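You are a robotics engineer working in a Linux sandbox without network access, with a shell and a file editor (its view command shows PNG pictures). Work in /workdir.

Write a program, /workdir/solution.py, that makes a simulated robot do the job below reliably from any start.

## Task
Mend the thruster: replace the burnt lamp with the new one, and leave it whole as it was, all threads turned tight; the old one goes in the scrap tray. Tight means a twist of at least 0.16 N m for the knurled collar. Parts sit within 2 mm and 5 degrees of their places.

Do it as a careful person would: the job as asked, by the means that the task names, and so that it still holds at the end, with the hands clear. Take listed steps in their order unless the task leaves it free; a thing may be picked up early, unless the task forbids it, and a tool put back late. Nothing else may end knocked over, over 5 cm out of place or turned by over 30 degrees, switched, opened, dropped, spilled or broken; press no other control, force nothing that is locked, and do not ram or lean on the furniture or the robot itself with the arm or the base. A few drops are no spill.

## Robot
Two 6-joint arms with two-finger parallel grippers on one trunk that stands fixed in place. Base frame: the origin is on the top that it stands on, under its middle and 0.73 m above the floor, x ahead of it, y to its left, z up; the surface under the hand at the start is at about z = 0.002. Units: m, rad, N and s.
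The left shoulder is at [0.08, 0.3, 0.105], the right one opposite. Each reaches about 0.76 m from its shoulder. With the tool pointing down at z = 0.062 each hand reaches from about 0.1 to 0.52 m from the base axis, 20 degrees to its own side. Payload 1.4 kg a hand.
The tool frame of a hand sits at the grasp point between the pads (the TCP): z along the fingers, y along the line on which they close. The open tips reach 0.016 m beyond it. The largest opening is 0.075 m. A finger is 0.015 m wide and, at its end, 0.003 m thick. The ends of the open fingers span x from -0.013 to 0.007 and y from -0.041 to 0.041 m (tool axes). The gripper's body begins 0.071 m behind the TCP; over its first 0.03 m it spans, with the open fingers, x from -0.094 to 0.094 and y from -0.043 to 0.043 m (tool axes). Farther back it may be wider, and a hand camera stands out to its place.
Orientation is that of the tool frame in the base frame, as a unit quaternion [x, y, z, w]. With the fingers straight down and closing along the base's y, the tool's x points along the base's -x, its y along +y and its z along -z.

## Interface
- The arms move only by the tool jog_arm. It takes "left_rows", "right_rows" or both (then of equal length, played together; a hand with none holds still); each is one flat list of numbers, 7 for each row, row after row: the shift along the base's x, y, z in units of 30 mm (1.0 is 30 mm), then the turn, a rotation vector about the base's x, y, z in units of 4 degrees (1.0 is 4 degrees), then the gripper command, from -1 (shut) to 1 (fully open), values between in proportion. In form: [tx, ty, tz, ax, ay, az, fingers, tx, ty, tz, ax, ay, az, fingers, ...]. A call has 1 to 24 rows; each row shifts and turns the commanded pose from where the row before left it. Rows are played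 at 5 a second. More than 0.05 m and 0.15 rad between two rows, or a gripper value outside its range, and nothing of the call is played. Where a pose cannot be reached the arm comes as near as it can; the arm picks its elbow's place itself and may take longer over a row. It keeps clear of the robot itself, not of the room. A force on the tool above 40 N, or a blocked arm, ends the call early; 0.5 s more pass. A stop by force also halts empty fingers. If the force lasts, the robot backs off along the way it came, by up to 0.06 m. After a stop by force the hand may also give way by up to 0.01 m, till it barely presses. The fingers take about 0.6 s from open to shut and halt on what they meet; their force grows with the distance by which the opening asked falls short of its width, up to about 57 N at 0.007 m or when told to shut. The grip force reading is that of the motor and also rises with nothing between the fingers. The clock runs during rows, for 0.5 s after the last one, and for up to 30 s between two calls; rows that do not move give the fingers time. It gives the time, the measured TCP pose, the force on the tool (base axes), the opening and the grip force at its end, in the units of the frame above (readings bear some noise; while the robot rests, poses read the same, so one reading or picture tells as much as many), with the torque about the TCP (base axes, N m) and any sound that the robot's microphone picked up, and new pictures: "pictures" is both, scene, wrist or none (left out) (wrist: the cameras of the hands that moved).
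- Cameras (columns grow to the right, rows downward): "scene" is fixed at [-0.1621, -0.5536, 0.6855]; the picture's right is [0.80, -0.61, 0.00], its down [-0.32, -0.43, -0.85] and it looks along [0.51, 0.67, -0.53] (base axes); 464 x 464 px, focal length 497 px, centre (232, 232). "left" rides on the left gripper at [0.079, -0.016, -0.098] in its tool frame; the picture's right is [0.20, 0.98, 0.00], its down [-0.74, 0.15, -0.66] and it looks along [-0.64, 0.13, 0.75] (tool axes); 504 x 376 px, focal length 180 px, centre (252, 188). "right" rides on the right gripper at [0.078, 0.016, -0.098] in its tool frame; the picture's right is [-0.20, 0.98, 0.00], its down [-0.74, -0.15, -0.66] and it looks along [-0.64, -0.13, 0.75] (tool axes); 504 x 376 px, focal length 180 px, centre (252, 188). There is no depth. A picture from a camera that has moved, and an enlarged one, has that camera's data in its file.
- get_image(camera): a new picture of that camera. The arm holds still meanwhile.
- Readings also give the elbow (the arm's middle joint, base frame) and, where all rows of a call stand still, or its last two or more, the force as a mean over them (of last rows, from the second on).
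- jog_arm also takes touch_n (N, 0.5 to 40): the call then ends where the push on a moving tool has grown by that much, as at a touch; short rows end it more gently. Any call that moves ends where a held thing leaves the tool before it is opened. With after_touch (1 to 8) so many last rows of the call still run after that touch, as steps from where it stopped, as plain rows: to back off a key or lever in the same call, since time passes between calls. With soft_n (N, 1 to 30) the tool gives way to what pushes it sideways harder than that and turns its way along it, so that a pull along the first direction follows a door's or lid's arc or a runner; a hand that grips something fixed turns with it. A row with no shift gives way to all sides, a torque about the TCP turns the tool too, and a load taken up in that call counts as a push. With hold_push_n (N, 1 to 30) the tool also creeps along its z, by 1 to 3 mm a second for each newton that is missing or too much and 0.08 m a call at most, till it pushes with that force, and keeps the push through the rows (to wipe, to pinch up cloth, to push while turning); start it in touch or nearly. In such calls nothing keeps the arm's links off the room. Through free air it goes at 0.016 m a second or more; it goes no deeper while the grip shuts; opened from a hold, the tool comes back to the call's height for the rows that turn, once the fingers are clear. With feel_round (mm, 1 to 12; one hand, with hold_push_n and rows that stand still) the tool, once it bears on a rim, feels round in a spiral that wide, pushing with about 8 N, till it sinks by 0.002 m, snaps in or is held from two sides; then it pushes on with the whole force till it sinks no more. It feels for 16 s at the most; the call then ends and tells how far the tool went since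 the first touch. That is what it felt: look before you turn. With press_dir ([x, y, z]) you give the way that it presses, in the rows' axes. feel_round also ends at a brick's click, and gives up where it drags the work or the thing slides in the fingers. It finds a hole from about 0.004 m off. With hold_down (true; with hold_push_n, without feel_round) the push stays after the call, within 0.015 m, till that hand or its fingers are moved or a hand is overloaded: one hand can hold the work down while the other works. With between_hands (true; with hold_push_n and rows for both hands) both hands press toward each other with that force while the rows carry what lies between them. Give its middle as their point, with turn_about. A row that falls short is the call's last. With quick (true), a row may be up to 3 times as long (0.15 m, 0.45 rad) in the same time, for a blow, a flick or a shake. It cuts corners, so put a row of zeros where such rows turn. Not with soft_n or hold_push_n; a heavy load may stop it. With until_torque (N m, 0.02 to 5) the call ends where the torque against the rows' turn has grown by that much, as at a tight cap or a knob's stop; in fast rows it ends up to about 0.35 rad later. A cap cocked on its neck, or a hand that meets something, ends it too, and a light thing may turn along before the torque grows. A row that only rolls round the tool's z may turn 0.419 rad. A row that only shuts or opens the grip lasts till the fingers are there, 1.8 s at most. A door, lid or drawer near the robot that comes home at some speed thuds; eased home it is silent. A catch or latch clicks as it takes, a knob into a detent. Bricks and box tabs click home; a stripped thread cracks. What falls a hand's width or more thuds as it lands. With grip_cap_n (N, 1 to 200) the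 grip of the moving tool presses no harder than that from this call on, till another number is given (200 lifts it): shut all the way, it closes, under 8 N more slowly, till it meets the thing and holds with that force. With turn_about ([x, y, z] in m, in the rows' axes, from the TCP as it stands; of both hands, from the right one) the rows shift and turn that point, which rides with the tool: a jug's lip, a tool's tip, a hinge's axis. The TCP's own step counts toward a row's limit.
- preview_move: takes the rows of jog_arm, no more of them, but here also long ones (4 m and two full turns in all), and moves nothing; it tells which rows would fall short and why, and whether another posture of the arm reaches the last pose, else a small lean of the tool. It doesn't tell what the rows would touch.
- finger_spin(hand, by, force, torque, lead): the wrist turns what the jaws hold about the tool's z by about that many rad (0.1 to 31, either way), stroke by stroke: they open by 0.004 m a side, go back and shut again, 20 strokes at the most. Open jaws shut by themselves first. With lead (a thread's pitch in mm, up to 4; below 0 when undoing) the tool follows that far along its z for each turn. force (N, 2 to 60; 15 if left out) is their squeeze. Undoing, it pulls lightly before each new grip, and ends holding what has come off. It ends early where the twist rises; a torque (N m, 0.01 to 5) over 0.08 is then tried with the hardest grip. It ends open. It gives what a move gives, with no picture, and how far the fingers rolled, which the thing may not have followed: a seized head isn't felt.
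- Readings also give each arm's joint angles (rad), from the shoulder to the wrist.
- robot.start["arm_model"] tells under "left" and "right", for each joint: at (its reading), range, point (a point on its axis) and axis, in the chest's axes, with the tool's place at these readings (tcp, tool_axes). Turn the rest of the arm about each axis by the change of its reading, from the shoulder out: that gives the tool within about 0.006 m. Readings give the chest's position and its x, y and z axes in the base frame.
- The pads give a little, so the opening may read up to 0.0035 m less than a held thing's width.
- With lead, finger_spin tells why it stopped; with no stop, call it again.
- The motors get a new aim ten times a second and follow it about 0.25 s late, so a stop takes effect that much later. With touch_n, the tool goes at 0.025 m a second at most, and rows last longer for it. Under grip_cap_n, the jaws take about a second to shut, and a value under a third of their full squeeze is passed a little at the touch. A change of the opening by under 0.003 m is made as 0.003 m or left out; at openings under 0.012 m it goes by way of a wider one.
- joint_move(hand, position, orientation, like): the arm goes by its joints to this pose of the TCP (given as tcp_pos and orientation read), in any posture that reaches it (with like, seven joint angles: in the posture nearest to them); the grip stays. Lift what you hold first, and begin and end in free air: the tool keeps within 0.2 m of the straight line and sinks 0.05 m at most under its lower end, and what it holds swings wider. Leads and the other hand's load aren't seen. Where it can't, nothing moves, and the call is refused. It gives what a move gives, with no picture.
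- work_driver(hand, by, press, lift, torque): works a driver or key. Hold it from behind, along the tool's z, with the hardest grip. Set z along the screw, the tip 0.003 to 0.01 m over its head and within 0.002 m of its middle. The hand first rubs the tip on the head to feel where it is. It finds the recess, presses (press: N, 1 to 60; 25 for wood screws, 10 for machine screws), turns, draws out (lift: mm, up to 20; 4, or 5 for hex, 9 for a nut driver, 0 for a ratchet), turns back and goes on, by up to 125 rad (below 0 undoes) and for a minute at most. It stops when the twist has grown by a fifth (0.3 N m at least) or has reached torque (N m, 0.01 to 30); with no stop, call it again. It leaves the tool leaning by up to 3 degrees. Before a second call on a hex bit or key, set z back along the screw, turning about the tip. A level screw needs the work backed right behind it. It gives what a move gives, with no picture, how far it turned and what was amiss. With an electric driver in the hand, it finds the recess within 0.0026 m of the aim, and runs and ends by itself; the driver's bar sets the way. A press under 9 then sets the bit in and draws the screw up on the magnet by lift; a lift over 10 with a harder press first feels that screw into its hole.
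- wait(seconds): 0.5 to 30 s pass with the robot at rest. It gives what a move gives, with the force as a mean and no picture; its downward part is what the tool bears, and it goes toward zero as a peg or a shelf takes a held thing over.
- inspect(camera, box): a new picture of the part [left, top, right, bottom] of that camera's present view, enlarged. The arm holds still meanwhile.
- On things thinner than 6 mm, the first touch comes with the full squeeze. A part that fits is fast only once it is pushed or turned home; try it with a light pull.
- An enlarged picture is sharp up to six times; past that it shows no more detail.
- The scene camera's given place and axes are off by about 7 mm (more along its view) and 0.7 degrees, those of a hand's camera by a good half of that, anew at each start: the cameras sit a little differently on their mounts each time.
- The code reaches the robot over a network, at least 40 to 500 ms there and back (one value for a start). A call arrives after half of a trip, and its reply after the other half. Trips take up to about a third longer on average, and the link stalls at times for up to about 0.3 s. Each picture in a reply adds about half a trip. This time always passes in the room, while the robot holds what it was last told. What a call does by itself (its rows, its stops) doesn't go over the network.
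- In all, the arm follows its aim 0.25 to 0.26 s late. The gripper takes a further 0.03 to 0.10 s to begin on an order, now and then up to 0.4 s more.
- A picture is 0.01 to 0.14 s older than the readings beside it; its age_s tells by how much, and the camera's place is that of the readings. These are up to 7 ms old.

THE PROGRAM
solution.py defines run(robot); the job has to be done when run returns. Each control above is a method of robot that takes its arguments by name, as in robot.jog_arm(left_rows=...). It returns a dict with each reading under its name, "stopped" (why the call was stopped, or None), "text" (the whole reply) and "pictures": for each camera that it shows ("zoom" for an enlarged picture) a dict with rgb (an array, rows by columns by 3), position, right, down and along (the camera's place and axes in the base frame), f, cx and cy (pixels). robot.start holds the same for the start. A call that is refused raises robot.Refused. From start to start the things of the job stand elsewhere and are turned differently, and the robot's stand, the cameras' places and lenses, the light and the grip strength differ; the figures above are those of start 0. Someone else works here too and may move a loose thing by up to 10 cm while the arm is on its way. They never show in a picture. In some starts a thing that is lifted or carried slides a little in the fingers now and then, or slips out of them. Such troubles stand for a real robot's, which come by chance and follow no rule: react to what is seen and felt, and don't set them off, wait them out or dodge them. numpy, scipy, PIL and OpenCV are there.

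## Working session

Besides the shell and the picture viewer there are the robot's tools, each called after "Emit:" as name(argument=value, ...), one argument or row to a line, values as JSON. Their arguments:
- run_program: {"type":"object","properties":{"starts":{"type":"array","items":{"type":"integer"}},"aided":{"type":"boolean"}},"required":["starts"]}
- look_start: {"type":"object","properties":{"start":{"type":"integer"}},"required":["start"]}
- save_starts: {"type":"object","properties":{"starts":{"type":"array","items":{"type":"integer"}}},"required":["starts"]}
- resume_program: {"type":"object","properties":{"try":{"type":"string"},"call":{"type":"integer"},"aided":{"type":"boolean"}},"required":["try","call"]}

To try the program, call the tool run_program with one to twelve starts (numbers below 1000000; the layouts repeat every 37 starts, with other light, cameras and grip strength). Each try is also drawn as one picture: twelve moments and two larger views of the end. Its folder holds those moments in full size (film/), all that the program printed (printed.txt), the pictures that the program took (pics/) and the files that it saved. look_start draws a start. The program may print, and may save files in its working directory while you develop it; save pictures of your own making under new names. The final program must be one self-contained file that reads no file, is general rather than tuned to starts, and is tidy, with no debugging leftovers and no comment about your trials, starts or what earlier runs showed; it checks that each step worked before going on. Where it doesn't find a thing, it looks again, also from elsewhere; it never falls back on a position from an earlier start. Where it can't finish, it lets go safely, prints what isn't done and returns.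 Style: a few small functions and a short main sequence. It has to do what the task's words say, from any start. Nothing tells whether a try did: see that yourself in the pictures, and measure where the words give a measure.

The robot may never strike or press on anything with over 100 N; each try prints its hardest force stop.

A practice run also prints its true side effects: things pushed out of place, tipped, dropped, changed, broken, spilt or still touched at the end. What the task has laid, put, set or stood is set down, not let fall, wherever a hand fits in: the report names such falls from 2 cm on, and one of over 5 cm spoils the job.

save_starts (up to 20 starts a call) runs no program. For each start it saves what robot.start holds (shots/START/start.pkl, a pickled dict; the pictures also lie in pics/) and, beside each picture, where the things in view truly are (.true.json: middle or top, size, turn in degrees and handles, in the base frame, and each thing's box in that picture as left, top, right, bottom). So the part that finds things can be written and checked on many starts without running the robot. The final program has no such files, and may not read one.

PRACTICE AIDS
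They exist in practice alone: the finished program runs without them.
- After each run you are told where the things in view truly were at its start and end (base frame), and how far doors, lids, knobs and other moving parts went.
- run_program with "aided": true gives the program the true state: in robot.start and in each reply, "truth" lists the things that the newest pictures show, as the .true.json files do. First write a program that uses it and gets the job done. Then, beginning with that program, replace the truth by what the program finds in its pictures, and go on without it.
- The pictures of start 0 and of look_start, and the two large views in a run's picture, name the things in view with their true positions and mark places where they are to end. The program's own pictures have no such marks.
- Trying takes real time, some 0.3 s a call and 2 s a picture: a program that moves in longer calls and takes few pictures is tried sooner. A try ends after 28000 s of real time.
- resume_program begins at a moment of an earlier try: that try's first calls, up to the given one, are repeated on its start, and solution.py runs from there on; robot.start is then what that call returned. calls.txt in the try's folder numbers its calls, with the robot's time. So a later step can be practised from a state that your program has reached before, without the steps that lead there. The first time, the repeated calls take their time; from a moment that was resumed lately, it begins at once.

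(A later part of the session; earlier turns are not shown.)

Emit:
run_program(
  starts=[53,55,57,61,62,63,64,65,66,67],
  aided=true,
)

```text
start 53: the program ran to its end; ended at 892 s after 663 calls; force stops 0; side effects: none; picture: runs/048_start53/film.png
truly, at the start (base frame, m): thruster body middle [0.392, 0.229, 0.058], turned -149.0 degrees; lamp middle [0.259, 0.06, 0.012], turned -148.0 degrees; thruster dome middle [0.392, 0.229, 0.132], turned -149.0 degrees; knurled collar middle [0.392, 0.229, 0.114], turned -149.0 degrees; scrap top [0.356, 0.024, 0.006], turned 107.0 degrees; landing leg middle [0.441, -0.263, 0.044], turned 180.0 degrees; landing leg middle [0.441, -0.219, 0.044], turned -180.0 degrees; white fuel tank middle [0.34, -0.262, 0.024], turned -90.0 degrees; landing leg middle [0.441, -0.175, 0.044], turned -180.0 degrees; orange fuel tank middle [0.34, -0.202, 0.024], turned -90.0 degrees; moon base middle [0.37, -0.412, 0.037], turned -90.0 degrees; orange fuel tank middle [0.27, -0.262, 0.024], turned -90.0 degrees; landing leg middle [0.441, -0.131, 0.044], turned -180.0 degrees; leaflet middle [0.644, -0.442, 0.133], turned -90.0 degrees; scrap tray middle [0.356, 0.024, 0.013], turned 107.0 degrees; leaflet middle [0.647, 0.192, 0.133], turned -90.0 degrees
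truly, at the end (base frame, m): thruster body middle [0.391, 0.23, 0.058], turned -152.0 degrees; thruster dome middle [0.391, 0.23, 0.132], turned -152.0 degrees; knurled collar middle [0.391, 0.23, 0.114], turned -99.0 degrees; burnt lamp middle [0.361, 0.021, 0.016], turned -180.0 degrees; scrap top [0.356, 0.024, 0.006], turned 107.0 degrees; landing leg middle [0.441, -0.263, 0.044], turned 180.0 degrees; landing leg middle [0.441, -0.219, 0.044], turned -180.0 degrees; white fuel tank middle [0.34, -0.262, 0.024], turned -90.0 degrees; landing leg middle [0.441, -0.175, 0.044], turned -180.0 degrees; orange fuel tank middle [0.34, -0.202, 0.024], turned -90.0 degrees; moon base middle [0.37, -0.412, 0.037], turned -90.0 degrees; orange fuel tank middle [0.27, -0.262, 0.024], turned -90.0 degrees; landing leg middle [0.441, -0.131, 0.044], turned -180.0 degrees; leaflet middle [0.644, -0.442, 0.133], turned -90.0 degrees; leaflet middle [0.647, 0.192, 0.133], turned -90.0 degrees; scrap tray middle [0.356, 0.024, 0.013], turned 107.0 degrees

start 55: the program ran to its end; ended at 999 s after 792 calls; force stops 0; side effects: none; picture: runs/048_start55/film.png
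truly, at the start (base frame, m): thruster body middle [0.436, 0.153, 0.058], turned -115.0 degrees; lamp middle [0.261, 0.107, 0.012], turned 26.0 degrees; thruster dome middle [0.436, 0.153, 0.132], turned -115.0 degrees; knurled collar middle [0.436, 0.153, 0.114], turned -115.0 degrees; scrap top [0.271, 0.199, 0.006], turned 11.0 degrees; landing leg middle [0.441, -0.213, 0.044], turned 180.0 degrees; moon base middle [0.37, -0.362, 0.037], turned -90.0 degrees; white fuel tank middle [0.34, -0.212, 0.024], turned -90.0 degrees; landing leg middle [0.441, -0.169, 0.044], turned -180.0 degrees; orange fuel tank middle [0.27, -0.212, 0.024], turned -90.0 degrees; orange fuel tank middle [0.34, -0.152, 0.024], turned -90.0 degrees; scrap tray middle [0.271, 0.199, 0.013], turned 11.0 degrees; landing leg middle [0.441, -0.125, 0.044], turned -180.0 degrees; landing leg middle [0.441, -0.081, 0.044], turned -180.0 degrees; leaflet middle [0.644, 0.233, 0.133], turned -90.0 degrees; white fuel tank middle [0.28, -0.087, 0.024], turned -90.0 degrees
truly, at the end (base frame, m): thruster body middle [0.435, 0.154, 0.058], turned -119.0 degrees; thruster dome middle [0.435, 0.154, 0.132], turned -124.0 degrees; knurled collar middle [0.435, 0.154, 0.114], turned -65.0 degrees; burnt lamp middle [0.276, 0.2, 0.016], turned -116.0 degrees; scrap top [0.271, 0.199, 0.006], turned 10.0 degrees; landing leg middle [0.441, -0.213, 0.044], turned 180.0 degrees; moon base middle [0.37, -0.362, 0.037], turned -90.0 degrees; white fuel tank middle [0.34, -0.212, 0.024], turned -90.0 degrees; landing leg middle [0.441, -0.169, 0.044], turned -180.0 degrees; orange fuel tank middle [0.27, -0.212, 0.024], turned -90.0 degrees; orange fuel tank middle [0.34, -0.152, 0.024], turned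 -90.0 degrees; landing leg middle [0.441, -0.125, 0.044], turned -180.0 degrees; landing leg middle [0.441, -0.081, 0.044], turned -180.0 degrees; leaflet middle [0.644, 0.233, 0.133], turned -90.0 degrees; white fuel tank middle [0.28, -0.087, 0.024], turned -90.0 degrees; leaflet middle [0.644, -0.392, 0.133], turned -90.0 degrees
Once more for the cage: it slipped out of the fingers.

start 57: the program ran to its end; ended at 992 s after 770 calls; force stops 0; side effects: none; picture: runs/048_start57/film.png
truly, at the start (base frame, m): thruster body middle [0.395, 0.084, 0.058], turned -102.0 degrees; lamp middle [0.371, -0.067, 0.01], turned 80.0 degrees; thruster dome middle [0.395, 0.084, 0.132], turned -102.0 degrees; knurled collar middle [0.395, 0.084, 0.114], turned -102.0 degrees; scrap top [0.3, 0.283, 0.006], turned -90.0 degrees; landing leg middle [0.441, -0.263, 0.044], turned 180.0 degrees; landing leg middle [0.441, -0.219, 0.044], turned -180.0 degrees; white fuel tank middle [0.34, -0.262, 0.024], turned -90.0 degrees; scrap tray middle [0.3, 0.283, 0.013], turned -90.0 degrees; orange fuel tank middle [0.34, -0.202, 0.024], turned -90.0 degrees; landing leg middle [0.441, -0.175, 0.044], turned -180.0 degrees; moon base middle [0.37, -0.412, 0.037], turned -90.0 degrees; orange fuel tank middle [0.27, -0.262, 0.024], turned -90.0 degrees; landing leg middle [0.441, -0.131, 0.044], turned -180.0 degrees; white fuel tank middle [0.28, -0.137, 0.024], turned -90.0 degrees; leaflet middle [0.644, 0.183, 0.133], turned -90.0 degrees
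truly, at the end (base frame, m): thruster body middle [0.394, 0.087, 0.058], turned -109.0 degrees; thruster dome middle [0.394, 0.087, 0.132], turned -106.0 degrees; knurled collar middle [0.394, 0.087, 0.114], turned -56.0 degrees; burnt lamp middle [0.301, 0.284, 0.016], turned -75.0 degrees; scrap top [0.3, 0.283, 0.006], turned -90.0 degrees; landing leg middle [0.441, -0.263, 0.044], turned 180.0 degrees; landing leg middle [0.441, -0.219, 0.044], turned -180.0 degrees; white fuel tank middle [0.34, -0.262, 0.024], turned -90.0 degrees; orange fuel tank middle [0.34, -0.202, 0.024], turned -90.0 degrees; landing leg middle [0.441, -0.175, 0.044], turned -180.0 degrees; moon base middle [0.37, -0.412, 0.037], turned -90.0 degrees; orange fuel tank middle [0.27, -0.262, 0.024], turned -90.0 degrees; landing leg middle [0.441, -0.131, 0.044], turned -180.0 degrees; white fuel tank middle [0.28, -0.137, 0.024], turned -90.0 degrees; leaflet middle [0.644, -0.442, 0.133], turned -90.0 degrees; leaflet middle [0.644, 0.183, 0.133], turned -90.0 degrees
Once more for the cage: it slipped out of the fingers.
Once more for the collar: it slipped out of the fingers.

start 61: the program ran to its end; ended at 980 s after 577 calls; force stops 0; side effects: none; picture: runs/048_start61/film.png
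truly, at the start (base frame, m): thruster body middle [0.314, 0.198, 0.058], turned -105.0 degrees; lamp middle [0.404, 0.184, 0.012], turned 155.0 degrees; thruster dome middle [0.314, 0.198, 0.132], turned -105.0 degrees; knurled collar middle [0.314, 0.198, 0.114], turned -105.0 degrees; scrap top [0.3, 0.383, 0.006], turned -90.0 degrees; moon base middle [0.37, -0.312, 0.037], turned -90.0 degrees; landing leg middle [0.441, -0.163, 0.044], turned 180.0 degrees; scrap tray middle [0.3, 0.383, 0.013], turned -90.0 degrees; white fuel tank middle [0.34, -0.162, 0.024], turned -90.0 degrees; landing leg middle [0.441, -0.119, 0.044], turned -180.0 degrees; orange fuel tank middle [0.27, -0.162, 0.024], turned -90.0 degrees; orange fuel tank middle [0.34, -0.102, 0.024], turned -90.0 degrees; landing leg middle [0.441, -0.075, 0.044], turned -180.0 degrees; leaflet middle [0.639, 0.298, 0.133], turned -90.0 degrees; engine bell middle [0.27, -0.467, 0.017], turned -90.0 degrees; leaflet middle [0.644, -0.342, 0.133], turned -90.0 degrees
truly, at the end (base frame, m): thruster body middle [0.31, 0.196, 0.058], turned -100.0 degrees; lamp middle [0.48, 0.281, 0.015], turned 94.0 degrees; vane cage middle [0.26, 0.093, 0.013], turned -116.0 degrees; thruster dome middle [0.42, 0.413, 0.02], turned -48.0 degrees; knurled collar middle [0.401, 0.323, 0.01], turned -25.0 degrees; burnt lamp middle [0.302, 0.386, 0.016], turned -57.0 degrees; scrap top [0.3, 0.383, 0.006], turned -90.0 degrees; moon base middle [0.37, -0.312, 0.037], turned -90.0 degrees; landing leg middle [0.441, -0.163, 0.044], turned 180.0 degrees; white fuel tank middle [0.34, -0.162, 0.024], turned -90.0 degrees; landing leg middle [0.441, -0.119, 0.044], turned -180.0 degrees; orange fuel tank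 middle [0.27, -0.162, 0.024], turned -90.0 degrees; orange fuel tank middle [0.34, -0.102, 0.024], turned -90.0 degrees; landing leg middle [0.441, -0.075, 0.044], turned -180.0 degrees; engine bell middle [0.27, -0.467, 0.017], turned -90.0 degrees; leaflet middle [0.644, -0.342, 0.133], turned -90.0 degrees
Once more for the new lamp: it slipped out of the fingers.
Once more for the new lamp: it lay awkwardly.
Once more for the new lamp: it lay awkwardly.
Once more for the new lamp: it has moved.
Once more for the new lamp: it has moved.
Once more for the new lamp: it has moved.
Once more for the new lamp: it has moved.
Once more for the new lamp: it has moved.
Once more for the new lamp: it has moved.
Once more for the new lamp: it has moved.
Once more for the new lamp: it has moved.
Once more for the new lamp: it has moved.
Can't put the new lamp in: the new lamp keeps getting away.
Not done: put the new lamp in; put the cage back; put the dome back; screw the collar tight

start 62: the program ran to its end; ended at 1043 s after 802 calls; force stops 0; side effects: none; picture: runs/048_start62/film.png
truly, at the start (base frame, m): thruster body middle [0.413, 0.129, 0.058], turned -46.0 degrees; lamp middle [0.338, -0.042, 0.012], turned 147.0 degrees; thruster dome middle [0.413, 0.129, 0.132], turned -46.0 degrees; knurled collar middle [0.413, 0.129, 0.114], turned -46.0 degrees; scrap top [0.3, 0.283, 0.006], turned -90.0 degrees; landing leg middle [0.441, -0.263, 0.044], turned 180.0 degrees; landing leg middle [0.441, -0.219, 0.044], turned -180.0 degrees; white fuel tank middle [0.34, -0.262, 0.024], turned -90.0 degrees; scrap tray middle [0.3, 0.283, 0.013], turned -90.0 degrees; landing leg middle [0.441, -0.175, 0.044], turned -180.0 degrees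; orange fuel tank middle [0.34, -0.202, 0.024], turned -90.0 degrees; moon base middle [0.37, -0.412, 0.037], turned -90.0 degrees; landing leg middle [0.441, -0.131, 0.044], turned -180.0 degrees; white fuel tank middle [0.28, -0.137, 0.024], turned -90.0 degrees; leaflet middle [0.643, 0.189, 0.133], turned -91.0 degrees; leaflet middle [0.644, -0.442, 0.133], turned -90.0 degrees
truly, at the end (base frame, m): thruster body middle [0.412, 0.13, 0.058], turned -50.0 degrees; thruster dome middle [0.411, 0.13, 0.132], turned -50.0 degrees; knurled collar middle [0.412, 0.13, 0.114], turned -1.0 degrees; burnt lamp middle [0.302, 0.284, 0.016], turned -28.0 degrees; scrap top [0.3, 0.283, 0.006], turned -90.0 degrees; landing leg middle [0.441, -0.263, 0.044], turned 180.0 degrees; landing leg middle [0.441, -0.219, 0.044], turned -180.0 degrees; white fuel tank middle [0.34, -0.262, 0.024], turned -90.0 degrees; landing leg middle [0.441, -0.175, 0.044], turned -180.0 degrees; orange fuel tank middle [0.34, -0.202, 0.024], turned -90.0 degrees; moon base middle [0.37, -0.412, 0.037], turned -90.0 degrees; landing leg middle [0.441, -0.131, 0.044], turned -180.0 degrees; white fuel tank middle [0.28, -0.137, 0.024], turned -90.0 degrees; leaflet middle [0.643, 0.189, 0.133], turned -91.0 degrees; scrap tray middle [0.3, 0.283, 0.013], turned -90.0 degrees; leaflet middle [0.644, -0.442, 0.133], turned -90.0 degrees
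Once more for the collar: it slipped out of the fingers.
Once more for the new lamp: it slipped out of the fingers.
Once more for the new lamp: it sat askew in the fingers.

start 63: the program ran to its end; ended at 1081 s after 824 calls; force stops 0; side effects: none; picture: runs/048_start63/film.png
truly, at the start (base frame, m): thruster body middle [0.385, 0.1, 0.058], turned -20.0 degrees; lamp middle [0.254, 0.066, 0.012], turned 139.0 degrees; thruster dome middle [0.385, 0.1, 0.132], turned -20.0 degrees; knurled collar middle [0.385, 0.1, 0.114], turned -20.0 degrees; scrap top [0.3, 0.283, 0.006], turned -90.0 degrees; landing leg middle [0.441, -0.263, 0.044], turned 180.0 degrees; landing leg middle [0.441, -0.219, 0.044], turned -180.0 degrees; white fuel tank middle [0.34, -0.262, 0.024], turned -90.0 degrees; scrap tray middle [0.3, 0.283, 0.013], turned -90.0 degrees; landing leg middle [0.441, -0.175, 0.044], turned -180.0 degrees; orange fuel tank middle [0.34, -0.202, 0.024], turned -90.0 degrees; moon base middle [0.37, -0.412, 0.037], turned -90.0 degrees; landing leg middle [0.441, -0.131, 0.044], turned -180.0 degrees; white fuel tank middle [0.28, -0.137, 0.024], turned -90.0 degrees; leaflet middle [0.639, 0.177, 0.133], turned -89.0 degrees; leaflet middle [0.644, -0.442, 0.133], turned -90.0 degrees
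truly, at the end (base frame, m): thruster body middle [0.386, 0.1, 0.058], turned -21.0 degrees; thruster dome middle [0.386, 0.1, 0.132], turned -28.0 degrees; knurled collar middle [0.386, 0.1, 0.114], turned 45.0 degrees; burnt lamp middle [0.305, 0.284, 0.016], turned -2.0 degrees; scrap top [0.3, 0.283, 0.006], turned -90.0 degrees; landing leg middle [0.441, -0.263, 0.044], turned 180.0 degrees; landing leg middle [0.441, -0.219, 0.044], turned -180.0 degrees; white fuel tank middle [0.34, -0.262, 0.024], turned -90.0 degrees; landing leg middle [0.441, -0.175, 0.044], turned -180.0 degrees; orange fuel tank middle [0.34, -0.202, 0.024], turned -90.0 degrees; moon base middle [0.37, -0.412, 0.037], turned -90.0 degrees; landing leg middle [0.441, -0.131, 0.044], turned -180.0 degrees; white fuel tank middle [0.28, -0.137, 0.024], turned -90.0 degrees; leaflet middle [0.644, -0.442, 0.133], turned -90.0 degrees; scrap tray middle [0.3, 0.283, 0.013], turned -90.0 degrees; leaflet middle [0.639, 0.177, 0.133], turned -89.0 degrees
Once more for the cage: it slipped out of the fingers.
Once more for the cage: it slipped out of the fingers.
Once more for the cage: it slipped out of the fingers.
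Once more for the cage: it slipped out of the fingers.
Once more for the cage: it slipped out of the fingers.

start 64: the program ran to its end; ended at 845 s after 705 calls; force stops 0; side effects: none; picture: runs/048_start64/film.png
truly, at the start (base frame, m): thruster body middle [0.37, 0.119, 0.058], turned -89.0 degrees; lamp middle [0.479, 0.06, 0.012], turned 161.0 degrees; thruster dome middle [0.37, 0.119, 0.132], turned -89.0 degrees; knurled collar middle [0.37, 0.119, 0.114], turned -89.0 degrees; scrap top [0.3, 0.283, 0.006], turned -90.0 degrees; landing leg middle [0.441, -0.263, 0.044], turned 180.0 degrees; landing leg middle [0.441, -0.219, 0.044], turned -180.0 degrees; white fuel tank middle [0.34, -0.262, 0.024], turned -90.0 degrees; scrap tray middle [0.3, 0.283, 0.013], turned -90.0 degrees; landing leg middle [0.441, -0.175, 0.044], turned -180.0 degrees; orange fuel tank middle [0.34, -0.202, 0.024], turned -90.0 degrees; moon base middle [0.37, -0.412, 0.037], turned -90.0 degrees; orange fuel tank middle [0.27, -0.262, 0.024], turned -90.0 degrees; landing leg middle [0.441, -0.131, 0.044], turned -180.0 degrees; white fuel tank middle [0.28, -0.137, 0.024], turned -90.0 degrees; leaflet middle [0.646, 0.211, 0.133], turned -90.0 degrees
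truly, at the end (base frame, m): thruster body middle [0.37, 0.12, 0.058], turned -93.0 degrees; thruster dome middle [0.37, 0.12, 0.132], turned -95.0 degrees; knurled collar middle [0.37, 0.12, 0.114], turned -31.0 degrees; burnt lamp middle [0.302, 0.285, 0.016], turned -64.0 degrees; scrap top [0.3, 0.283, 0.006], turned -90.0 degrees; landing leg middle [0.441, -0.263, 0.044], turned 180.0 degrees; landing leg middle [0.441, -0.219, 0.044], turned -180.0 degrees; white fuel tank middle [0.34, -0.262, 0.024], turned -90.0 degrees; landing leg middle [0.441, -0.175, 0.044], turned -180.0 degrees; orange fuel tank middle [0.34, -0.202, 0.024], turned -90.0 degrees; moon base middle [0.37, -0.412, 0.037], turned -90.0 degrees; orange fuel tank middle [0.27, -0.262, 0.024], turned -90.0 degrees; landing leg middle [0.441, -0.131, 0.044], turned -180.0 degrees; white fuel tank middle [0.28, -0.137, 0.024], turned -90.0 degrees; scrap tray middle [0.3, 0.283, 0.013], turned -90.0 degrees; leaflet middle [0.644, -0.442, 0.133], turned -90.0 degrees
Once more for the collar: it slipped out of the fingers.

start 65: the program ran to its end; ended at 1752 s after 1152 calls; force stops 0; side effects: none; picture: runs/048_start65/film.png
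truly, at the start (base frame, m): thruster body middle [0.358, 0.058, 0.058], turned -44.0 degrees; lamp middle [0.246, 0.048, 0.012], turned 119.0 degrees; thruster dome middle [0.358, 0.058, 0.132], turned -44.0 degrees; knurled collar middle [0.358, 0.058, 0.114], turned -44.0 degrees; scrap top [0.3, 0.283, 0.006], turned -90.0 degrees; landing leg middle [0.441, -0.263, 0.044], turned 180.0 degrees; landing leg middle [0.441, -0.219, 0.044], turned -180.0 degrees; white fuel tank middle [0.34, -0.262, 0.024], turned -90.0 degrees; scrap tray middle [0.3, 0.283, 0.013], turned -90.0 degrees; orange fuel tank middle [0.34, -0.202, 0.024], turned -90.0 degrees; landing leg middle [0.441, -0.175, 0.044], turned -180.0 degrees; moon base middle [0.37, -0.412, 0.037], turned -90.0 degrees; orange fuel tank middle [0.27, -0.262, 0.024], turned -90.0 degrees; landing leg middle [0.441, -0.131, 0.044], turned -180.0 degrees; leaflet middle [0.644, 0.177, 0.133], turned -90.0 degrees; leaflet middle [0.644, -0.442, 0.133], turned -90.0 degrees
truly, at the end (base frame, m): thruster body middle [0.36, 0.068, 0.058], turned -58.0 degrees; thruster dome middle [0.359, 0.069, 0.132], turned -77.0 degrees; knurled collar middle [0.36, 0.068, 0.114], turned 2.0 degrees; burnt lamp middle [0.302, 0.284, 0.016], turned -8.0 degrees; scrap top [0.3, 0.283, 0.006], turned -90.0 degrees; landing leg middle [0.441, -0.263, 0.044], turned 180.0 degrees; landing leg middle [0.441, -0.219, 0.044], turned -180.0 degrees; white fuel tank middle [0.34, -0.262, 0.024], turned -90.0 degrees; orange fuel tank middle [0.34, -0.202, 0.024], turned -90.0 degrees; landing leg middle [0.441, -0.175, 0.044], turned -180.0 degrees; moon base middle [0.37, -0.412, 0.037], turned -90.0 degrees; orange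 fuel tank middle [0.27, -0.262, 0.024], turned -90.0 degrees; landing leg middle [0.441, -0.131, 0.044], turned -180.0 degrees; leaflet middle [0.644, -0.442, 0.133], turned -90.0 degrees; scrap tray middle [0.3, 0.283, 0.013], turned -90.0 degrees; leaflet middle [0.644, 0.177, 0.133], turned -90.0 degrees
Once more for the dome: it slipped out of the fingers.
Once more for the burnt lamp: it slipped out of the fingers.
Once more for the dome: it has moved.

start 66: the program ran to its end; ended at 893 s after 675 calls; force stops 0; side effects: none; picture: runs/048_start66/film.png
truly, at the start (base frame, m): thruster body middle [0.27, 0.096, 0.058], turned -63.0 degrees; lamp middle [0.364, 0.197, 0.012], turned 102.0 degrees; thruster dome middle [0.27, 0.096, 0.132], turned -63.0 degrees; knurled collar middle [0.27, 0.096, 0.114], turned -63.0 degrees; scrap top [0.25, 0.283, 0.006], turned -90.0 degrees; landing leg middle [0.391, -0.263, 0.044], turned 180.0 degrees; landing leg middle [0.391, -0.219, 0.044], turned -180.0 degrees; landing leg middle [0.391, -0.175, 0.044], turned -180.0 degrees; white fuel tank middle [0.29, -0.262, 0.024], turned -90.0 degrees; orange fuel tank middle [0.29, -0.202, 0.024], turned -90.0 degrees; moon base middle [0.32, -0.412, 0.037], turned -90.0 degrees; landing leg middle [0.391, -0.131, 0.044], turned -180.0 degrees; scrap tray middle [0.25, 0.283, 0.013], turned -90.0 degrees; orange fuel tank middle [0.22, -0.262, 0.024], turned -90.0 degrees; leaflet middle [0.593, 0.182, 0.133], turned -92.0 degrees; leaflet middle [0.594, -0.442, 0.133], turned -90.0 degrees
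truly, at the end (base frame, m): thruster body middle [0.269, 0.097, 0.058], turned -63.0 degrees; thruster dome middle [0.269, 0.097, 0.132], turned -73.0 degrees; knurled collar middle [0.269, 0.097, 0.114], turned -13.0 degrees; burnt lamp middle [0.253, 0.287, 0.016], turned 23.0 degrees; scrap top [0.25, 0.283, 0.006], turned -90.0 degrees; landing leg middle [0.391, -0.263, 0.044], turned 180.0 degrees; landing leg middle [0.391, -0.219, 0.044], turned -180.0 degrees; landing leg middle [0.391, -0.175, 0.044], turned -180.0 degrees; white fuel tank middle [0.29, -0.262, 0.024], turned -90.0 degrees; orange fuel tank middle [0.29, -0.202, 0.024], turned -90.0 degrees; moon base middle [0.32, -0.412, 0.037], turned -90.0 degrees; landing leg middle [0.391, -0.131, 0.044], turned -180.0 degrees; orange fuel tank middle [0.22, -0.262, 0.024], turned -90.0 degrees; leaflet middle [0.594, -0.442, 0.133], turned -90.0 degrees; scrap tray middle [0.25, 0.283, 0.013], turned -90.0 degrees; leaflet middle [0.593, 0.182, 0.133], turned -92.0 degrees

start 67: the program ran to its end; ended at 1314 s after 894 calls; force stops 0; side effects: none; picture: runs/048_start67/film.png
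truly, at the start (base frame, m): thruster body middle [0.339, 0.162, 0.058], turned -45.0 degrees; lamp middle [0.149, 0.247, 0.012], turned -7.0 degrees; thruster dome middle [0.339, 0.162, 0.132], turned -45.0 degrees; knurled collar middle [0.339, 0.162, 0.114], turned -45.0 degrees; scrap top [0.199, 0.12, 0.006], turned -3.0 degrees; landing leg middle [0.341, -0.213, 0.044], turned 180.0 degrees; landing leg middle [0.341, -0.169, 0.044], turned -180.0 degrees; leaflet middle [0.549, 0.23, 0.133], turned -90.0 degrees; leaflet middle [0.544, -0.392, 0.133], turned -90.0 degrees; moon base middle [0.27, -0.362, 0.037], turned -90.0 degrees; landing leg middle [0.341, -0.125, 0.044], turned -180.0 degrees; landing leg middle [0.341, -0.081, 0.044], turned -180.0 degrees; orange fuel tank middle [0.24, -0.152, 0.024], turned -90.0 degrees; scrap tray middle [0.199, 0.12, 0.013], turned -3.0 degrees; white fuel tank middle [0.18, -0.087, 0.024], turned -90.0 degrees
truly, at the end (base frame, m): thruster body middle [0.341, 0.17, 0.058], turned -56.0 degrees; thruster dome middle [0.341, 0.17, 0.132], turned -56.0 degrees; knurled collar middle [0.341, 0.17, 0.114], turned -4.0 degrees; burnt lamp middle [0.202, 0.119, 0.016], turned -72.0 degrees; scrap top [0.199, 0.121, 0.006], turned -3.0 degrees; landing leg middle [0.341, -0.213, 0.044], turned 180.0 degrees; landing leg middle [0.341, -0.169, 0.044], turned -180.0 degrees; leaflet middle [0.544, -0.392, 0.133], turned -90.0 degrees; moon base middle [0.27, -0.362, 0.037], turned -90.0 degrees; landing leg middle [0.341, -0.125, 0.044], turned -180.0 degrees; landing leg middle [0.341, -0.081, 0.044], turned -180.0 degrees; orange fuel tank middle [0.24, -0.152, 0.024], turned -90.0 degrees; leaflet middle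 [0.549, 0.23, 0.133], turned -90.0 degrees; scrap tray middle [0.199, 0.121, 0.013], turned -3.0 degrees; white fuel tank middle [0.18, -0.087, 0.024], turned -90.0 degrees
Once more for the cage: it slipped out of the fingers.
Once more for the new lamp: it lay awkwardly.
Once more for the new lamp: it has moved.
Once more for the collar: it sat askew in the fingers.
```

```bash
cd /workdir && python3 dev/tr.py 048 61 65 67 63 62| cut -c1-210; awk '/STEP 5/,0' runs/048_start61/trace.txt | cut -c1-170 | head -75
```

```text
== 048_start61
[15]    fit new lamp [358.2 377.4 -33. ] x26 tilt81@-3 sc0.38
[305]    steer 6 left 4.0 (-0. 13.5|1) (1.0,0.2,8.0|-0) (-0.2,0.1,4.1|1) (-0.2,0.4,3.9|3) (0.0,-0.1,4.0|4)
[340]   !! DROP new lamp from [326.9 197.1 196.1] neck [309.7 203.1 114. ] 0.0
[357]    !! flipped
[357]   !! searched new lamp [444.7 145.4  10.7] 90 lamp[0.434, 0.141, 0.012]y-108t90
   slid? None [383]    fit new lamp [442.6 146.2  48.9] d[-1.1 -0.8 -0.2] tilt91@159 sc0.63 hold[-9.5  0.6 11.9][88.7 -1. ]
   slid? None [434]    fit new lamp [476.4 280.5  47.4] d[-0.3 -0.2  0.2] tilt90@79 sc0.59 hold[-9.4  0.5 14.2][79.9 -0.3]
[460]    fit new lamp [477.4 281.   19.6] x61 tilt119@72 sc0.39
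[466]   !! searched new lamp [472.2 282.   13.9] 74 lamp[0.48, 0.281, 0.015]y94t45 burnt lamp[0.302, 0.386, 0.016]y-57t0
[478]   !! searched new lamp [473.6 282.1  12.8] 74 lamp[0.48, 0.281, 0.015]y94t45 burnt lamp[0.302, 0.386, 0.016]y-57t0
[490]   !! searched new lamp [472.  281.9  14.2] 74 lamp[0.48, 0.281, 0.015]y94t45 burnt lamp[0.302, 0.386, 0.016]y-57t0
[502]   !! searched new lamp [472.6 282.   13.6] 74 lamp[0.48, 0.281, 0.015]y94t45 burnt lamp[0.302, 0.386, 0.016]y-57t0
[514]   !! searched new lamp [474.1 282.2  12.5] 75 lamp[0.48, 0.281, 0.015]y94t45 burnt lamp[0.302, 0.386, 0.016]y-57t0
[526]   !! searched new lamp [473.1 282.   13.3] 74 lamp[0.48, 0.281, 0.015]y94t45 burnt lamp[0.302, 0.386, 0.016]y-57t0
[538]   !! searched new lamp [472.3 282.   14. ] 74 lamp[0.48, 0.281, 0.015]y94t45 burnt lamp[0.302, 0.386, 0.016]y-57t0
[550]   !! searched new lamp [472.4 282.   13.8] 74 lamp[0.48, 0.281, 0.015]y94t45 burnt lamp[0.302, 0.386, 0.016]y-57t0
[562]   !! searched new lamp [473.2 282.1  13.2] 74 lamp[0.48, 0.281, 0.015]y94t45 burnt lamp[0.302, 0.386, 0.016]y-57t0
[574]   !! searched new lamp [472.7 282.   13.6] 74 lamp[0.48, 0.281, 0.015]y94t45 burnt lamp[0.302, 0.386, 0.016]y-57t0
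   lamp: it lay awkwardly.
Once more for the new lamp: it lay awkwardly.
Once more for the new lamp: it has moved.
Once more for the new lamp: it has moved.
Once more for the new lamp: it has moved.
Once more for the new lamp: it has moved.
Once more for the new lamp: it has moved.
Once more for the new lamp: it has moved.
Once more for the new lamp: it has moved.
Once more for the new lamp: it has moved.
Once more for the new lamp: it has moved.
Can't put the new lamp in: the new lamp keeps getting away.
Not done: put the new lamp in; put the cage back; put the dome back; screw the collar tight

== 048_start62
[133]   !! DROP collar from [318.3  50.5 175. ] neck [413.4 135.6 114. ] 0.0
[139]   !! searched collar [320.7  58.3   2. ] 0 knurled collar[0.32, 0.051, 0.01]y-18t0
[359]   !! DROP new lamp from [414.  128.8 149. ] neck [414.1 135.9 114. ] 0.0
[365]    fit new lamp [314.5 329.6  26. ] x26 tilt103@2 sc0.39
[368]   !! searched new lamp [416.1 134.8 109. ] 14 lamp[0.413, 0.127, 0.119]y170t14 burnt lamp[0.302, 0.284, 0.016]y-28t0
[797]    nip True idle 0.04 .. 0.06 0.06 0.17 0.21 0.24 0.36 0.27 0.43 0.5 body[0.412, 0.13, 0.058]y-50t0 collar[0.412, 0.13, 0.114]y-1t0
   Once more for the collar: it slipped out of the fingers.
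Once more for the new lamp: it slipped out of the fingers.
Once more for the new lamp: it sat askew in the fingers.

== 048_start63
   slid? 23.1 [221]    fit cage [457.8 300.   20.8] d[-0.5 -0.1 -2.2] tilt1@39 sc0.70 hold[ 1.8  0.4 25.1][-16.3   0.1]
[369]   !! DROP cage from [460.4 293.8  48.9] neck [385.4 106.6 114. ] 0.0
[375]   !! searched cage [461.6 301.8   2. ] 0 vane cage[0.461, 0.295, 0.013]y12t0
[401]   !! DROP cage from [446.2 254.  193.1] neck [385.4 106.6 114. ] 0.0
[407]   !! searched cage [443.9 253.4   2. ] 0 vane cage[0.444, 0.246, 0.013]y4t0
[426]   !! jog_arm: stopped in row 1 (left hand): the held thing left the tool; the commanded pose is now the measured one stopped in row 1 (left hand): the held thing left the tool; the commanded pos
[433]   !! searched cage [441.2 250.9   2. ] 0 vane cage[0.441, 0.244, 0.013]y15t0
[457]   !! DROP cage from [438.6 246.2  64.9] neck [385.4 106.6 114. ] 0.0
[464]   !! searched cage [435.2 255.2   2. ] 0 vane cage[0.435, 0.248, 0.013]y25t0
[483]   !! jog_arm: stopped in row 1 (left hand): the held thing left the tool; the commanded pose is now the measured one stopped in row 1 (left hand): the held thing left the tool; the commanded pos
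[489]   !! searched cage [435.2 254.2   2. ] 0 vane cage[0.435, 0.247, 0.013]y27t0
[819]    nip True idle 0.06 .. 0.09 0.18 0.15 0.25 0.28 0.36 0.27 0.53 0.4 body[0.386, 0.1, 0.058]y-21t0 collar[0.386, 0.1, 0.114]y45t0
   Once more for the cage: it slipped out of the fingers.
Once more for the cage: it slipped out of the fingers.
Once more for the cage: it slipped out of the fingers.
Once more for the cage: it slipped out of the fingers.
Once more for the cage: it slipped out of the fingers.

== 048_start65
[190]   !! DROP dome from [266.7 167.2  69.4] neck [357.8  54.5 114. ] 0.0
[196]   !! searched dome [270.6 169.2   2. ] 0 thruster dome[0.27, 0.172, 0.02]y-43t0
[319]   !! DROP burnt lamp from [302.  284.2  46.3] neck [357.8  54.5 114. ] 0.0
[324]   !! searched burnt lamp [303.3 281.8   6.5] 0 burnt lamp[0.303, 0.284, 0.016]y-8t0
   slid? None [392]    fit new lamp [247.   44.3  40.6] d[-0.1  0.4 -0.1] tilt0@45 sc0.48 hold[ 1.2  0.5 24. ][-14.8   0.5]
[423]    steer 13 left 4.2 (0. 4.4|3) (-0.4,-0.9,4.4|5) (-0.2,-0.7,4.4|4) (0.6,0.3,4.3|3) (0.3,-0.1,4.2|5)
[455]    steer 11 left 4.4 (-0 2,4.7|5) (0.4,-0.5,4.6|3) (0.1,-0.8,4.4|2) (0.3,-0.6,4.5|2) (1.0,0.3,4.4|6)
[490]    steer 12 left 4.3 (-0 ,4.6|4) (0.5,0.1,4.4|1) (0.4,-0.1,4.4|4) (0.5,-0.1,4.3|3) (-0.0,-0.5,4.3|4)
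[521]    steer 11 left 4.1 (-0 2,9.7|3) (1.0,-0.4,8.7|2) (0.7,-0.6,8.4|5) (0.4,0.1,4.4|0) (0.2,-0.4,4.1|4)
[553]    steer 12 left 4.4 (-0 ,4.5|3) (0.7,-0.3,4.5|3) (0.5,-0.6,4.4|4) (0.4,-0.5,4.4|4) (0.4,-0.5,4.4|4)
[590]    steer 10 left 4.6 (0. |4) (-0.2,-0.1,4.8|3) (-0.3,-0.1,4.6|4) (-0.3,-0.1,4.6|3) (-0.3,-0.1,4.6|3)
[623]    steer 9 left 9.6 (-0. .9|6) (-0.6,0.4,9.9|4) (-1.1,-0.4,9.7|3) (-0.6,0.1,9.6|3) (-0.7,-0.1,9.6|6)
[674]    steer 10 left 4.3 (-1 0.1,4.7|-1) (0.7,1.1,4.6|3) (0.6,1.1,4.4|3) (0.4,0.8,4.4|4) (0.4,0.6,4.3|4)
[710]    steer 12 left 4.2 (-0 ,4.5|1) (-0.4,-0.4,4.3|4) (0.0,0.0,4.3|2) (-0.2,-0.2,4.3|5) (0.3,0.2,4.2|4)
[766]    steer 13 left 4.2 (0. 8,4.5|4) (0.6,-0.3,4.5|3) (0.7,-0.2,4.3|3) (0.4,-0.5,4.3|4) (1.1,0.2,4.2|4)
[767]   !! DROP new lamp from [351.8  54.1 134.2] neck [358.1  54.4 114. ] 0.0188
   slid? 24.0 [777]    fit new lamp [359.3  51.2 132. ] d[ 0.7 -1.3 -3.6] tilt0@159 sc0.56 hold[ 0.8  0.6 27.7][-14.5   0.1]
[886]   !! searched dome [351.6 163.6   2. ] 0 thruster dome[0.351, 0.166, 0.02]y-32t0
[1147]    nip True idle 0.02 0.28 0.52 0.45 body[0.36, 0.068, 0.058]y-58t0 collar[0.36, 0.068, 0.114]y2t0
   Once more for the dome: it slipped out of the fingers.
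Once more for the burnt lamp: it slipped out of the fingers.
Once more for the dome: it has moved.

== 048_start67
[19]    fit new lamp [226.1  86.3  17.9] x26 tilt109@-9 sc0.39
[235]   !! DROP cage from [334.4 378.7 191.7] neck [339.3 159.9 114. ] 0.0
[240]   !! searched cage [335.6 378.4   2. ] 0 vane cage[0.335, 0.381, 0.013]y-2t0
   slid? None [382]    fit new lamp [150.9 244.8  38.9] d[1.2 0.1 1.2] tilt1@-159 sc0.66 hold[-6.4  0.5 21.4][19.5 -0.5]
   slid? 21.4 [391]    fit new lamp [302.2  48.9  21.5] d[-0.7 -0.1 -2.1] tilt2@70 sc0.53 hold[-6.4  0.6 23.6][18.3 -0.4]
[417]    !! flipped
[417]   !! searched new lamp [249.6  49.9   1.7] 1 lamp[0.249, 0.053, 0.012]y112t0 burnt lamp[0.202, 0.118, 0.016]y-72t0
[608]   !! DROP dome from [338.7 169.1 132.5] neck [339.5 159.5 114. ] 0.0343
[673]    steer 7 left 7.0 (-0. 7.1|3) (-0.2,0.2,7.1|3) (-0.2,0.2,7.1|3) (-0.3,0.0,7.1|0) (-0.4,-0.1,7.0|5)
[686]    fit collar [338.  161.  155.6] d[-1.6  1.2 -1.9] tilt2@-173 sc0.30 hold[ 2.3  0.7 20.8][-13.3  -1.2]
   slid? 19.5 [686]    fit collar [340.4 159.4 151.7] x35 tilt1@156 sc0.68 hold[ 0.5  0.3 25.3][-14.4  -0.1]
[770]   !! DROP collar from [338.  168.6 127.7] neck [339.5 159.5 114. ] 0.0539
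[889]    nip True idle 0.04 0.48 0.54 body[0.341, 0.17, 0.058]y-56t0 collar[0.341, 0.17, 0.114]y-4t0
   Once more for the cage: it slipped out of the fingers.
Once more for the new lamp: it lay awkwardly.
Once more for the new lamp: it has moved.
Once more for the collar: it sat askew in the fingers.

[309] STEP 5 put the new lamp in real 355s thruster body[0.31, 0.196, 0.058]y-100t0
[309]    spin -75 at [405.1 191.1   2. ] ease 21.4
[316]    look True [-8.1 -8.  -7.3] [ 1.4  0.5 -0.3] bias [ 0.  -3.5  4.3 -4.3  1.2 -0.2]
[317]    fit new lamp [404.8 191.    2.4] d[-0.3 -0.   0.4] tilt0@-145 sc0.76 
[320]    fit new lamp [404.8 190.6   2.1] d[ 0.1 -0.5 -0.3] tilt0@-110 sc0.76 
[323]    fit new lamp [405.  191.    2.4] d[0.2 0.4 0.3] tilt0@166 sc0.74 
[328]   shut_on new lamp w0.0189 T-0.01 lamp[0.404, 0.184, 0.012]y156t0
[337]    steer 9 left -0.2 (-0.2,-0.1,-32.0|0) (0.5,0.1,-26.9|-0) (-0.5,-0.0,-22.9|-2) (0.4,-0.1,-18.3|-0) (0.2,-0.0,-12.7|-0) (0.4,0.1,-7.5|0) (-0.7,0.3,-3.3|-1) (0.4,0.
[338]    fit new lamp [404.7 189.2  38. ] d[-0.7 -2.   0.4] tilt0@-173 sc0.65 hold[ 1.3  0.4 28.3][-15.  -0.]
[340]   !! DROP new lamp from [326.9 197.1 196.1] neck [309.7 203.1 114. ] 0.0
[344]    look True [-4.4  0.8 10.4] [-0.4 -0.4  0. ] bias [-0.7 -3.9  2.1 -2.1  0.6 -0.9]
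[345]    fit new lamp [502.  485.6   2. ] d[16.   7.6  0. ]  sc0.13 
[345]    fit new lamp [491.2 493.8  13.4] x26 tilt85@-3 sc0.29 
[346]    fit new lamp [333.1 350.6   2. ] d[-6.9 -1.4  0. ]  sc0.28 
[346]    fit new lamp [330.5 359.2   1.7] x26 tilt86@-1 sc0.36 
[347]    fit new lamp [407.7 485.5   2. ] d[5.7 7.5 0. ]  sc0.06 
[347]    fit new lamp [393.6 467.6  15.2] x26 tilt89@-0 sc0.18 
[350]    look True [-2.6 -4.8 -1.3] [0.3 0.1 0.4] bias [ 1.  -3.9  2.4 -2.3  1.3  1.1]
[351]    fit new lamp [419.4 482.4   2. ] d[15.4  4.4  0. ]  sc0.05 
[351]    fit new lamp [405.8 496.7   9.7] x26 tilt83@-6 sc0.21 
[352]    fit new lamp [439.6 482.3   2. ] d[1.6 4.3 0. ]  sc0.08 
[352]    fit new lamp [442.2 493.8  12.7] x26 tilt88@-2 sc0.21 
[353]    fit new lamp [333.4 351.3   2. ] d[-8.6 -0.7  0. ]  sc0.26 
[353]    fit new lamp [341.4 368.7 -10.6] x26 tilt84@-3 sc0.35 
[356]    look True [-4.6 -6.9 -3.1] [ 0.4 -0.  -0.1] bias [ 3.  -3.1  2.5 -2.8  2.1  2.9]
[357]    fit new lamp [433.6 147.2   2. ] d[ 7.6 -2.8  0. ]  sc0.28 
[357]    fit new lamp [427.  150.9  10.8] x26 tilt90@-17 sc0.87 
[357]    !! flipped
[357]   !! searched new lamp [444.7 145.4  10.7] 90 lamp[0.434, 0.141, 0.012]y-108t90
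[357]    spin -45 at [444.7 145.4  10.7] ease 25.0
[358]    grasp across [435.9 148.1  25. ] z [ 0. -0. -1.] ease 13.7 lamp[0.434, 0.141, 0.012]y-108t90
[362]    look True [-0.4 19.4 -9.7] [-1.   0.2  0.2] bias [ 0.3 -5.4  8.5 -6.8  1.1  0.2]
[363]    fit new lamp [442.8 145.5  11.8] d[-1.9  0.1  1.1] tilt90@162 sc0.63 
[366]    fit new lamp [442.7 145.8  11.9] d[-0.1  0.3  0.1] tilt90@163 sc0.66 
[369]    fit new lamp [442.6 145.7  11.8] d[-0.1 -0.1 -0. ] tilt90@162 sc0.67 
[372]   shut_on new lamp w0.0192 T-0.01 lamp[0.434, 0.141, 0.012]y-108t91
[382]    steer 10 left -2.3 (-0.8,0.8,-33.4|-0) (0.7,0.1,-27.6|-1) (-0.1,-0.0,-24.3|-1) (0.4,0.0,-19.6|0) (-1.0,0.9,-16.0|1) (0.1,0.2,-10.0|-1) (1.0,-0.5,-4.6|-1) (0.8,-0
[383]    fit new lamp [442.6 146.2  48.9] d[-1.1 -0.8 -0.2] tilt91@159 sc0.63 hold[-9.5  0.6 11.9][88.7 -1. ]
[383]    spin 0 at [480. 290.   2.] ease 25.0
[387]    look True [1.1 3.  4.4] [-0.2  0.1 -0.2] bias [-0.3 -5.   7.1 -5.8  0.7 -0.5]
[387]    set_down [480. 290.   2.] -100 0.0
[393]    fit new lamp [482.2 280.8  37.7] d[-0.  -0.  -0.9] tilt91@79 sc0.50 hold[-9.5  0.5 12.7][88.6 -0.9]
[393]    fit new lamp [482.2 280.9  37.7] x35 tilt91@79 sc0.53 hold[-9.5  0.5 12.6][88.6 -1. ]
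[403]    steer 10 left 1.8 (2.9,0.0,19.8|1) (1.3,-0.3,15.0|0) (2.0,0.1,11.9|1) (0.7,-0.4,5.3|0) (-0.6,0.1,2.1|2) (-0.6,0.0,1.9|2) (-0.6,0.3,1.6|2) (-0.5,0.1,1.9|2) (-0.4,
[404]   let_go new lamp w0.0321 T-0.01 lamp[0.478, 0.283, 0.012]y169t90
[407]    fit new lamp [477.  281.5  12. ] d[-1.3  0.6  0.1] tilt90@79 sc0.70 
[407]    spin -15 at [477.  281.5  12. ] ease 25.0
[408]    grasp across [479.2 292.5  24.8] z [-0.  -0.2 -1. ] ease 25.0 lamp[0.478, 0.283, 0.012]y169t90
[412]    fit new lamp [476.9 281.3  11.6] d[-0.1 -0.3 -0.4] tilt90@79 sc0.70 
[415]    fit new lamp [476.9 281.1  11.4] d[ 0.  -0.1 -0.2] tilt90@79 sc0.65 
[418]    fit new lamp [476.8 280.9  11.4] d[-0.2 -0.2  0.1] tilt90@79 sc0.72 
[423]   shut_on new lamp w0.0192 T0.0 lamp[0.478, 0.283, 0.012]y169t90
[433]    steer 10 left -0.7 (-0.7,-0.0,-31.5|-1) (-0.7,1.1,-28.1|-1) (-0.1,-1.0,-23.2|-0) (0.1,-0.8,-18.2|-0) (-0.8,0.2,-14.6|-1) (0.1,0.8,-9.2|-2) (0.8,0.6,-4.3|-0) (0.4
[434]    fit new lamp [476.4 280.5  47.4] d[-0.3 -0.2  0.2] tilt90@79 sc0.59 hold[-9.4  0.5 14.2][79.9 -0.3]
[434]    spin 0 at [480. 290.   2.] ease 25.0
[439]    look True [-4.1 -3.2  1.4] [-0.4 -0.1 -0.1] bias [-0.3 -5.   6.9 -5.7  0.7 -0.4]
[439]    set_down [480. 290.   2.] -100 -40
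[445]    fit new lamp [480.5 281.5  27.9] d[ 0.2  0.7 -0.2] tilt43@81 sc0.52 hold[-8.9  0.6 14.8][82.8 -1.1]
[445]    fit new lamp [480.3 281.1  27.8] x35 tilt46@80 sc0.60 hold[-9.3  0.5 14.6][86.3 -0.3]
[456]    steer 11 left 1.9 (2.1,-0.1,17.1|0) (0.5,-1.6,11.7|0) (0.7,-0.3,7.2|0) (0.6,-0.2,3.6|0) (0.8,0.6,2.0|0) (0.9,-0.3,2.2|1) (0.9,-0.7,2.2|2) (0.6,-1.1,2.1|1) (0.8,0
[457]   let_go new lamp w0.0319 T0.12 lamp[0.48, 0.281, 0.015]y94t45 burnt lamp[0.302, 0.386, 0.016]y-57t0
[460]    fit new lamp [477.  277.6  14.9] d[-1.3 -3.2  2.9] tilt87@76 sc0.22 
[460]    fit new lamp [477.4 281.   19.6] x61 tilt119@72 sc0.39 
[465]    look True [-5.4  3.8 14.4] [-0.  -0.1 -0.1] bias [-1.  -3.9  2.1 -2.1  0.6 -0.9]
[466]    fit new lamp [480.1 289.8   2. ] d[-3.9 -4.2  0. ]  sc0.27 
[466]    fit new lamp [472.2 282.   13.9] x26 tilt74@47 sc0.68 
[466]   !! searched new lamp [472.2 282.   13.9] 74 lamp[0.48, 0.281, 0.015]y94t45 burnt lamp[0.302, 0.386, 0.016]y-57t0
[466]    spin -15 at [472.2 282.   13.9] ease 25.0
[467]    grasp across [478.3 288.5  27.5] z [ 0.  0. -1.] ease 9.7 lamp[0.48, 0.281, 0.015]y94t45 burnt lamp[0.302, 0.386, 0.016]y-57t0
[471]    look True [ -4.7  -4.2 -17. ] [ 0.3  0.1 -0.2] bias [-0.3 -5.2  8.1 -6.8  0.9 -0.3]
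[472]    fit new lamp [474.6 284.1   8.7] d[ 2.4  2.1 -5.2] tilt78@54 sc0.15 
[472]    fit new lamp [476.4 287.4   1.7] x35 tilt82@50 sc0.22 
[477]    look True [-1.9  1.7 21.3] [-0.3  0.1  0.2] bias [-0.9 -3.9  2.  -2.1  0.5 -0.8]
[478]    fit new lamp [480.5 290.    2. ] d[-3.5 -2.   0. ]  sc0.27 
[478]    fit new lamp [473.6 282.1  12.8] x26 tilt74@46 sc0.70 
```

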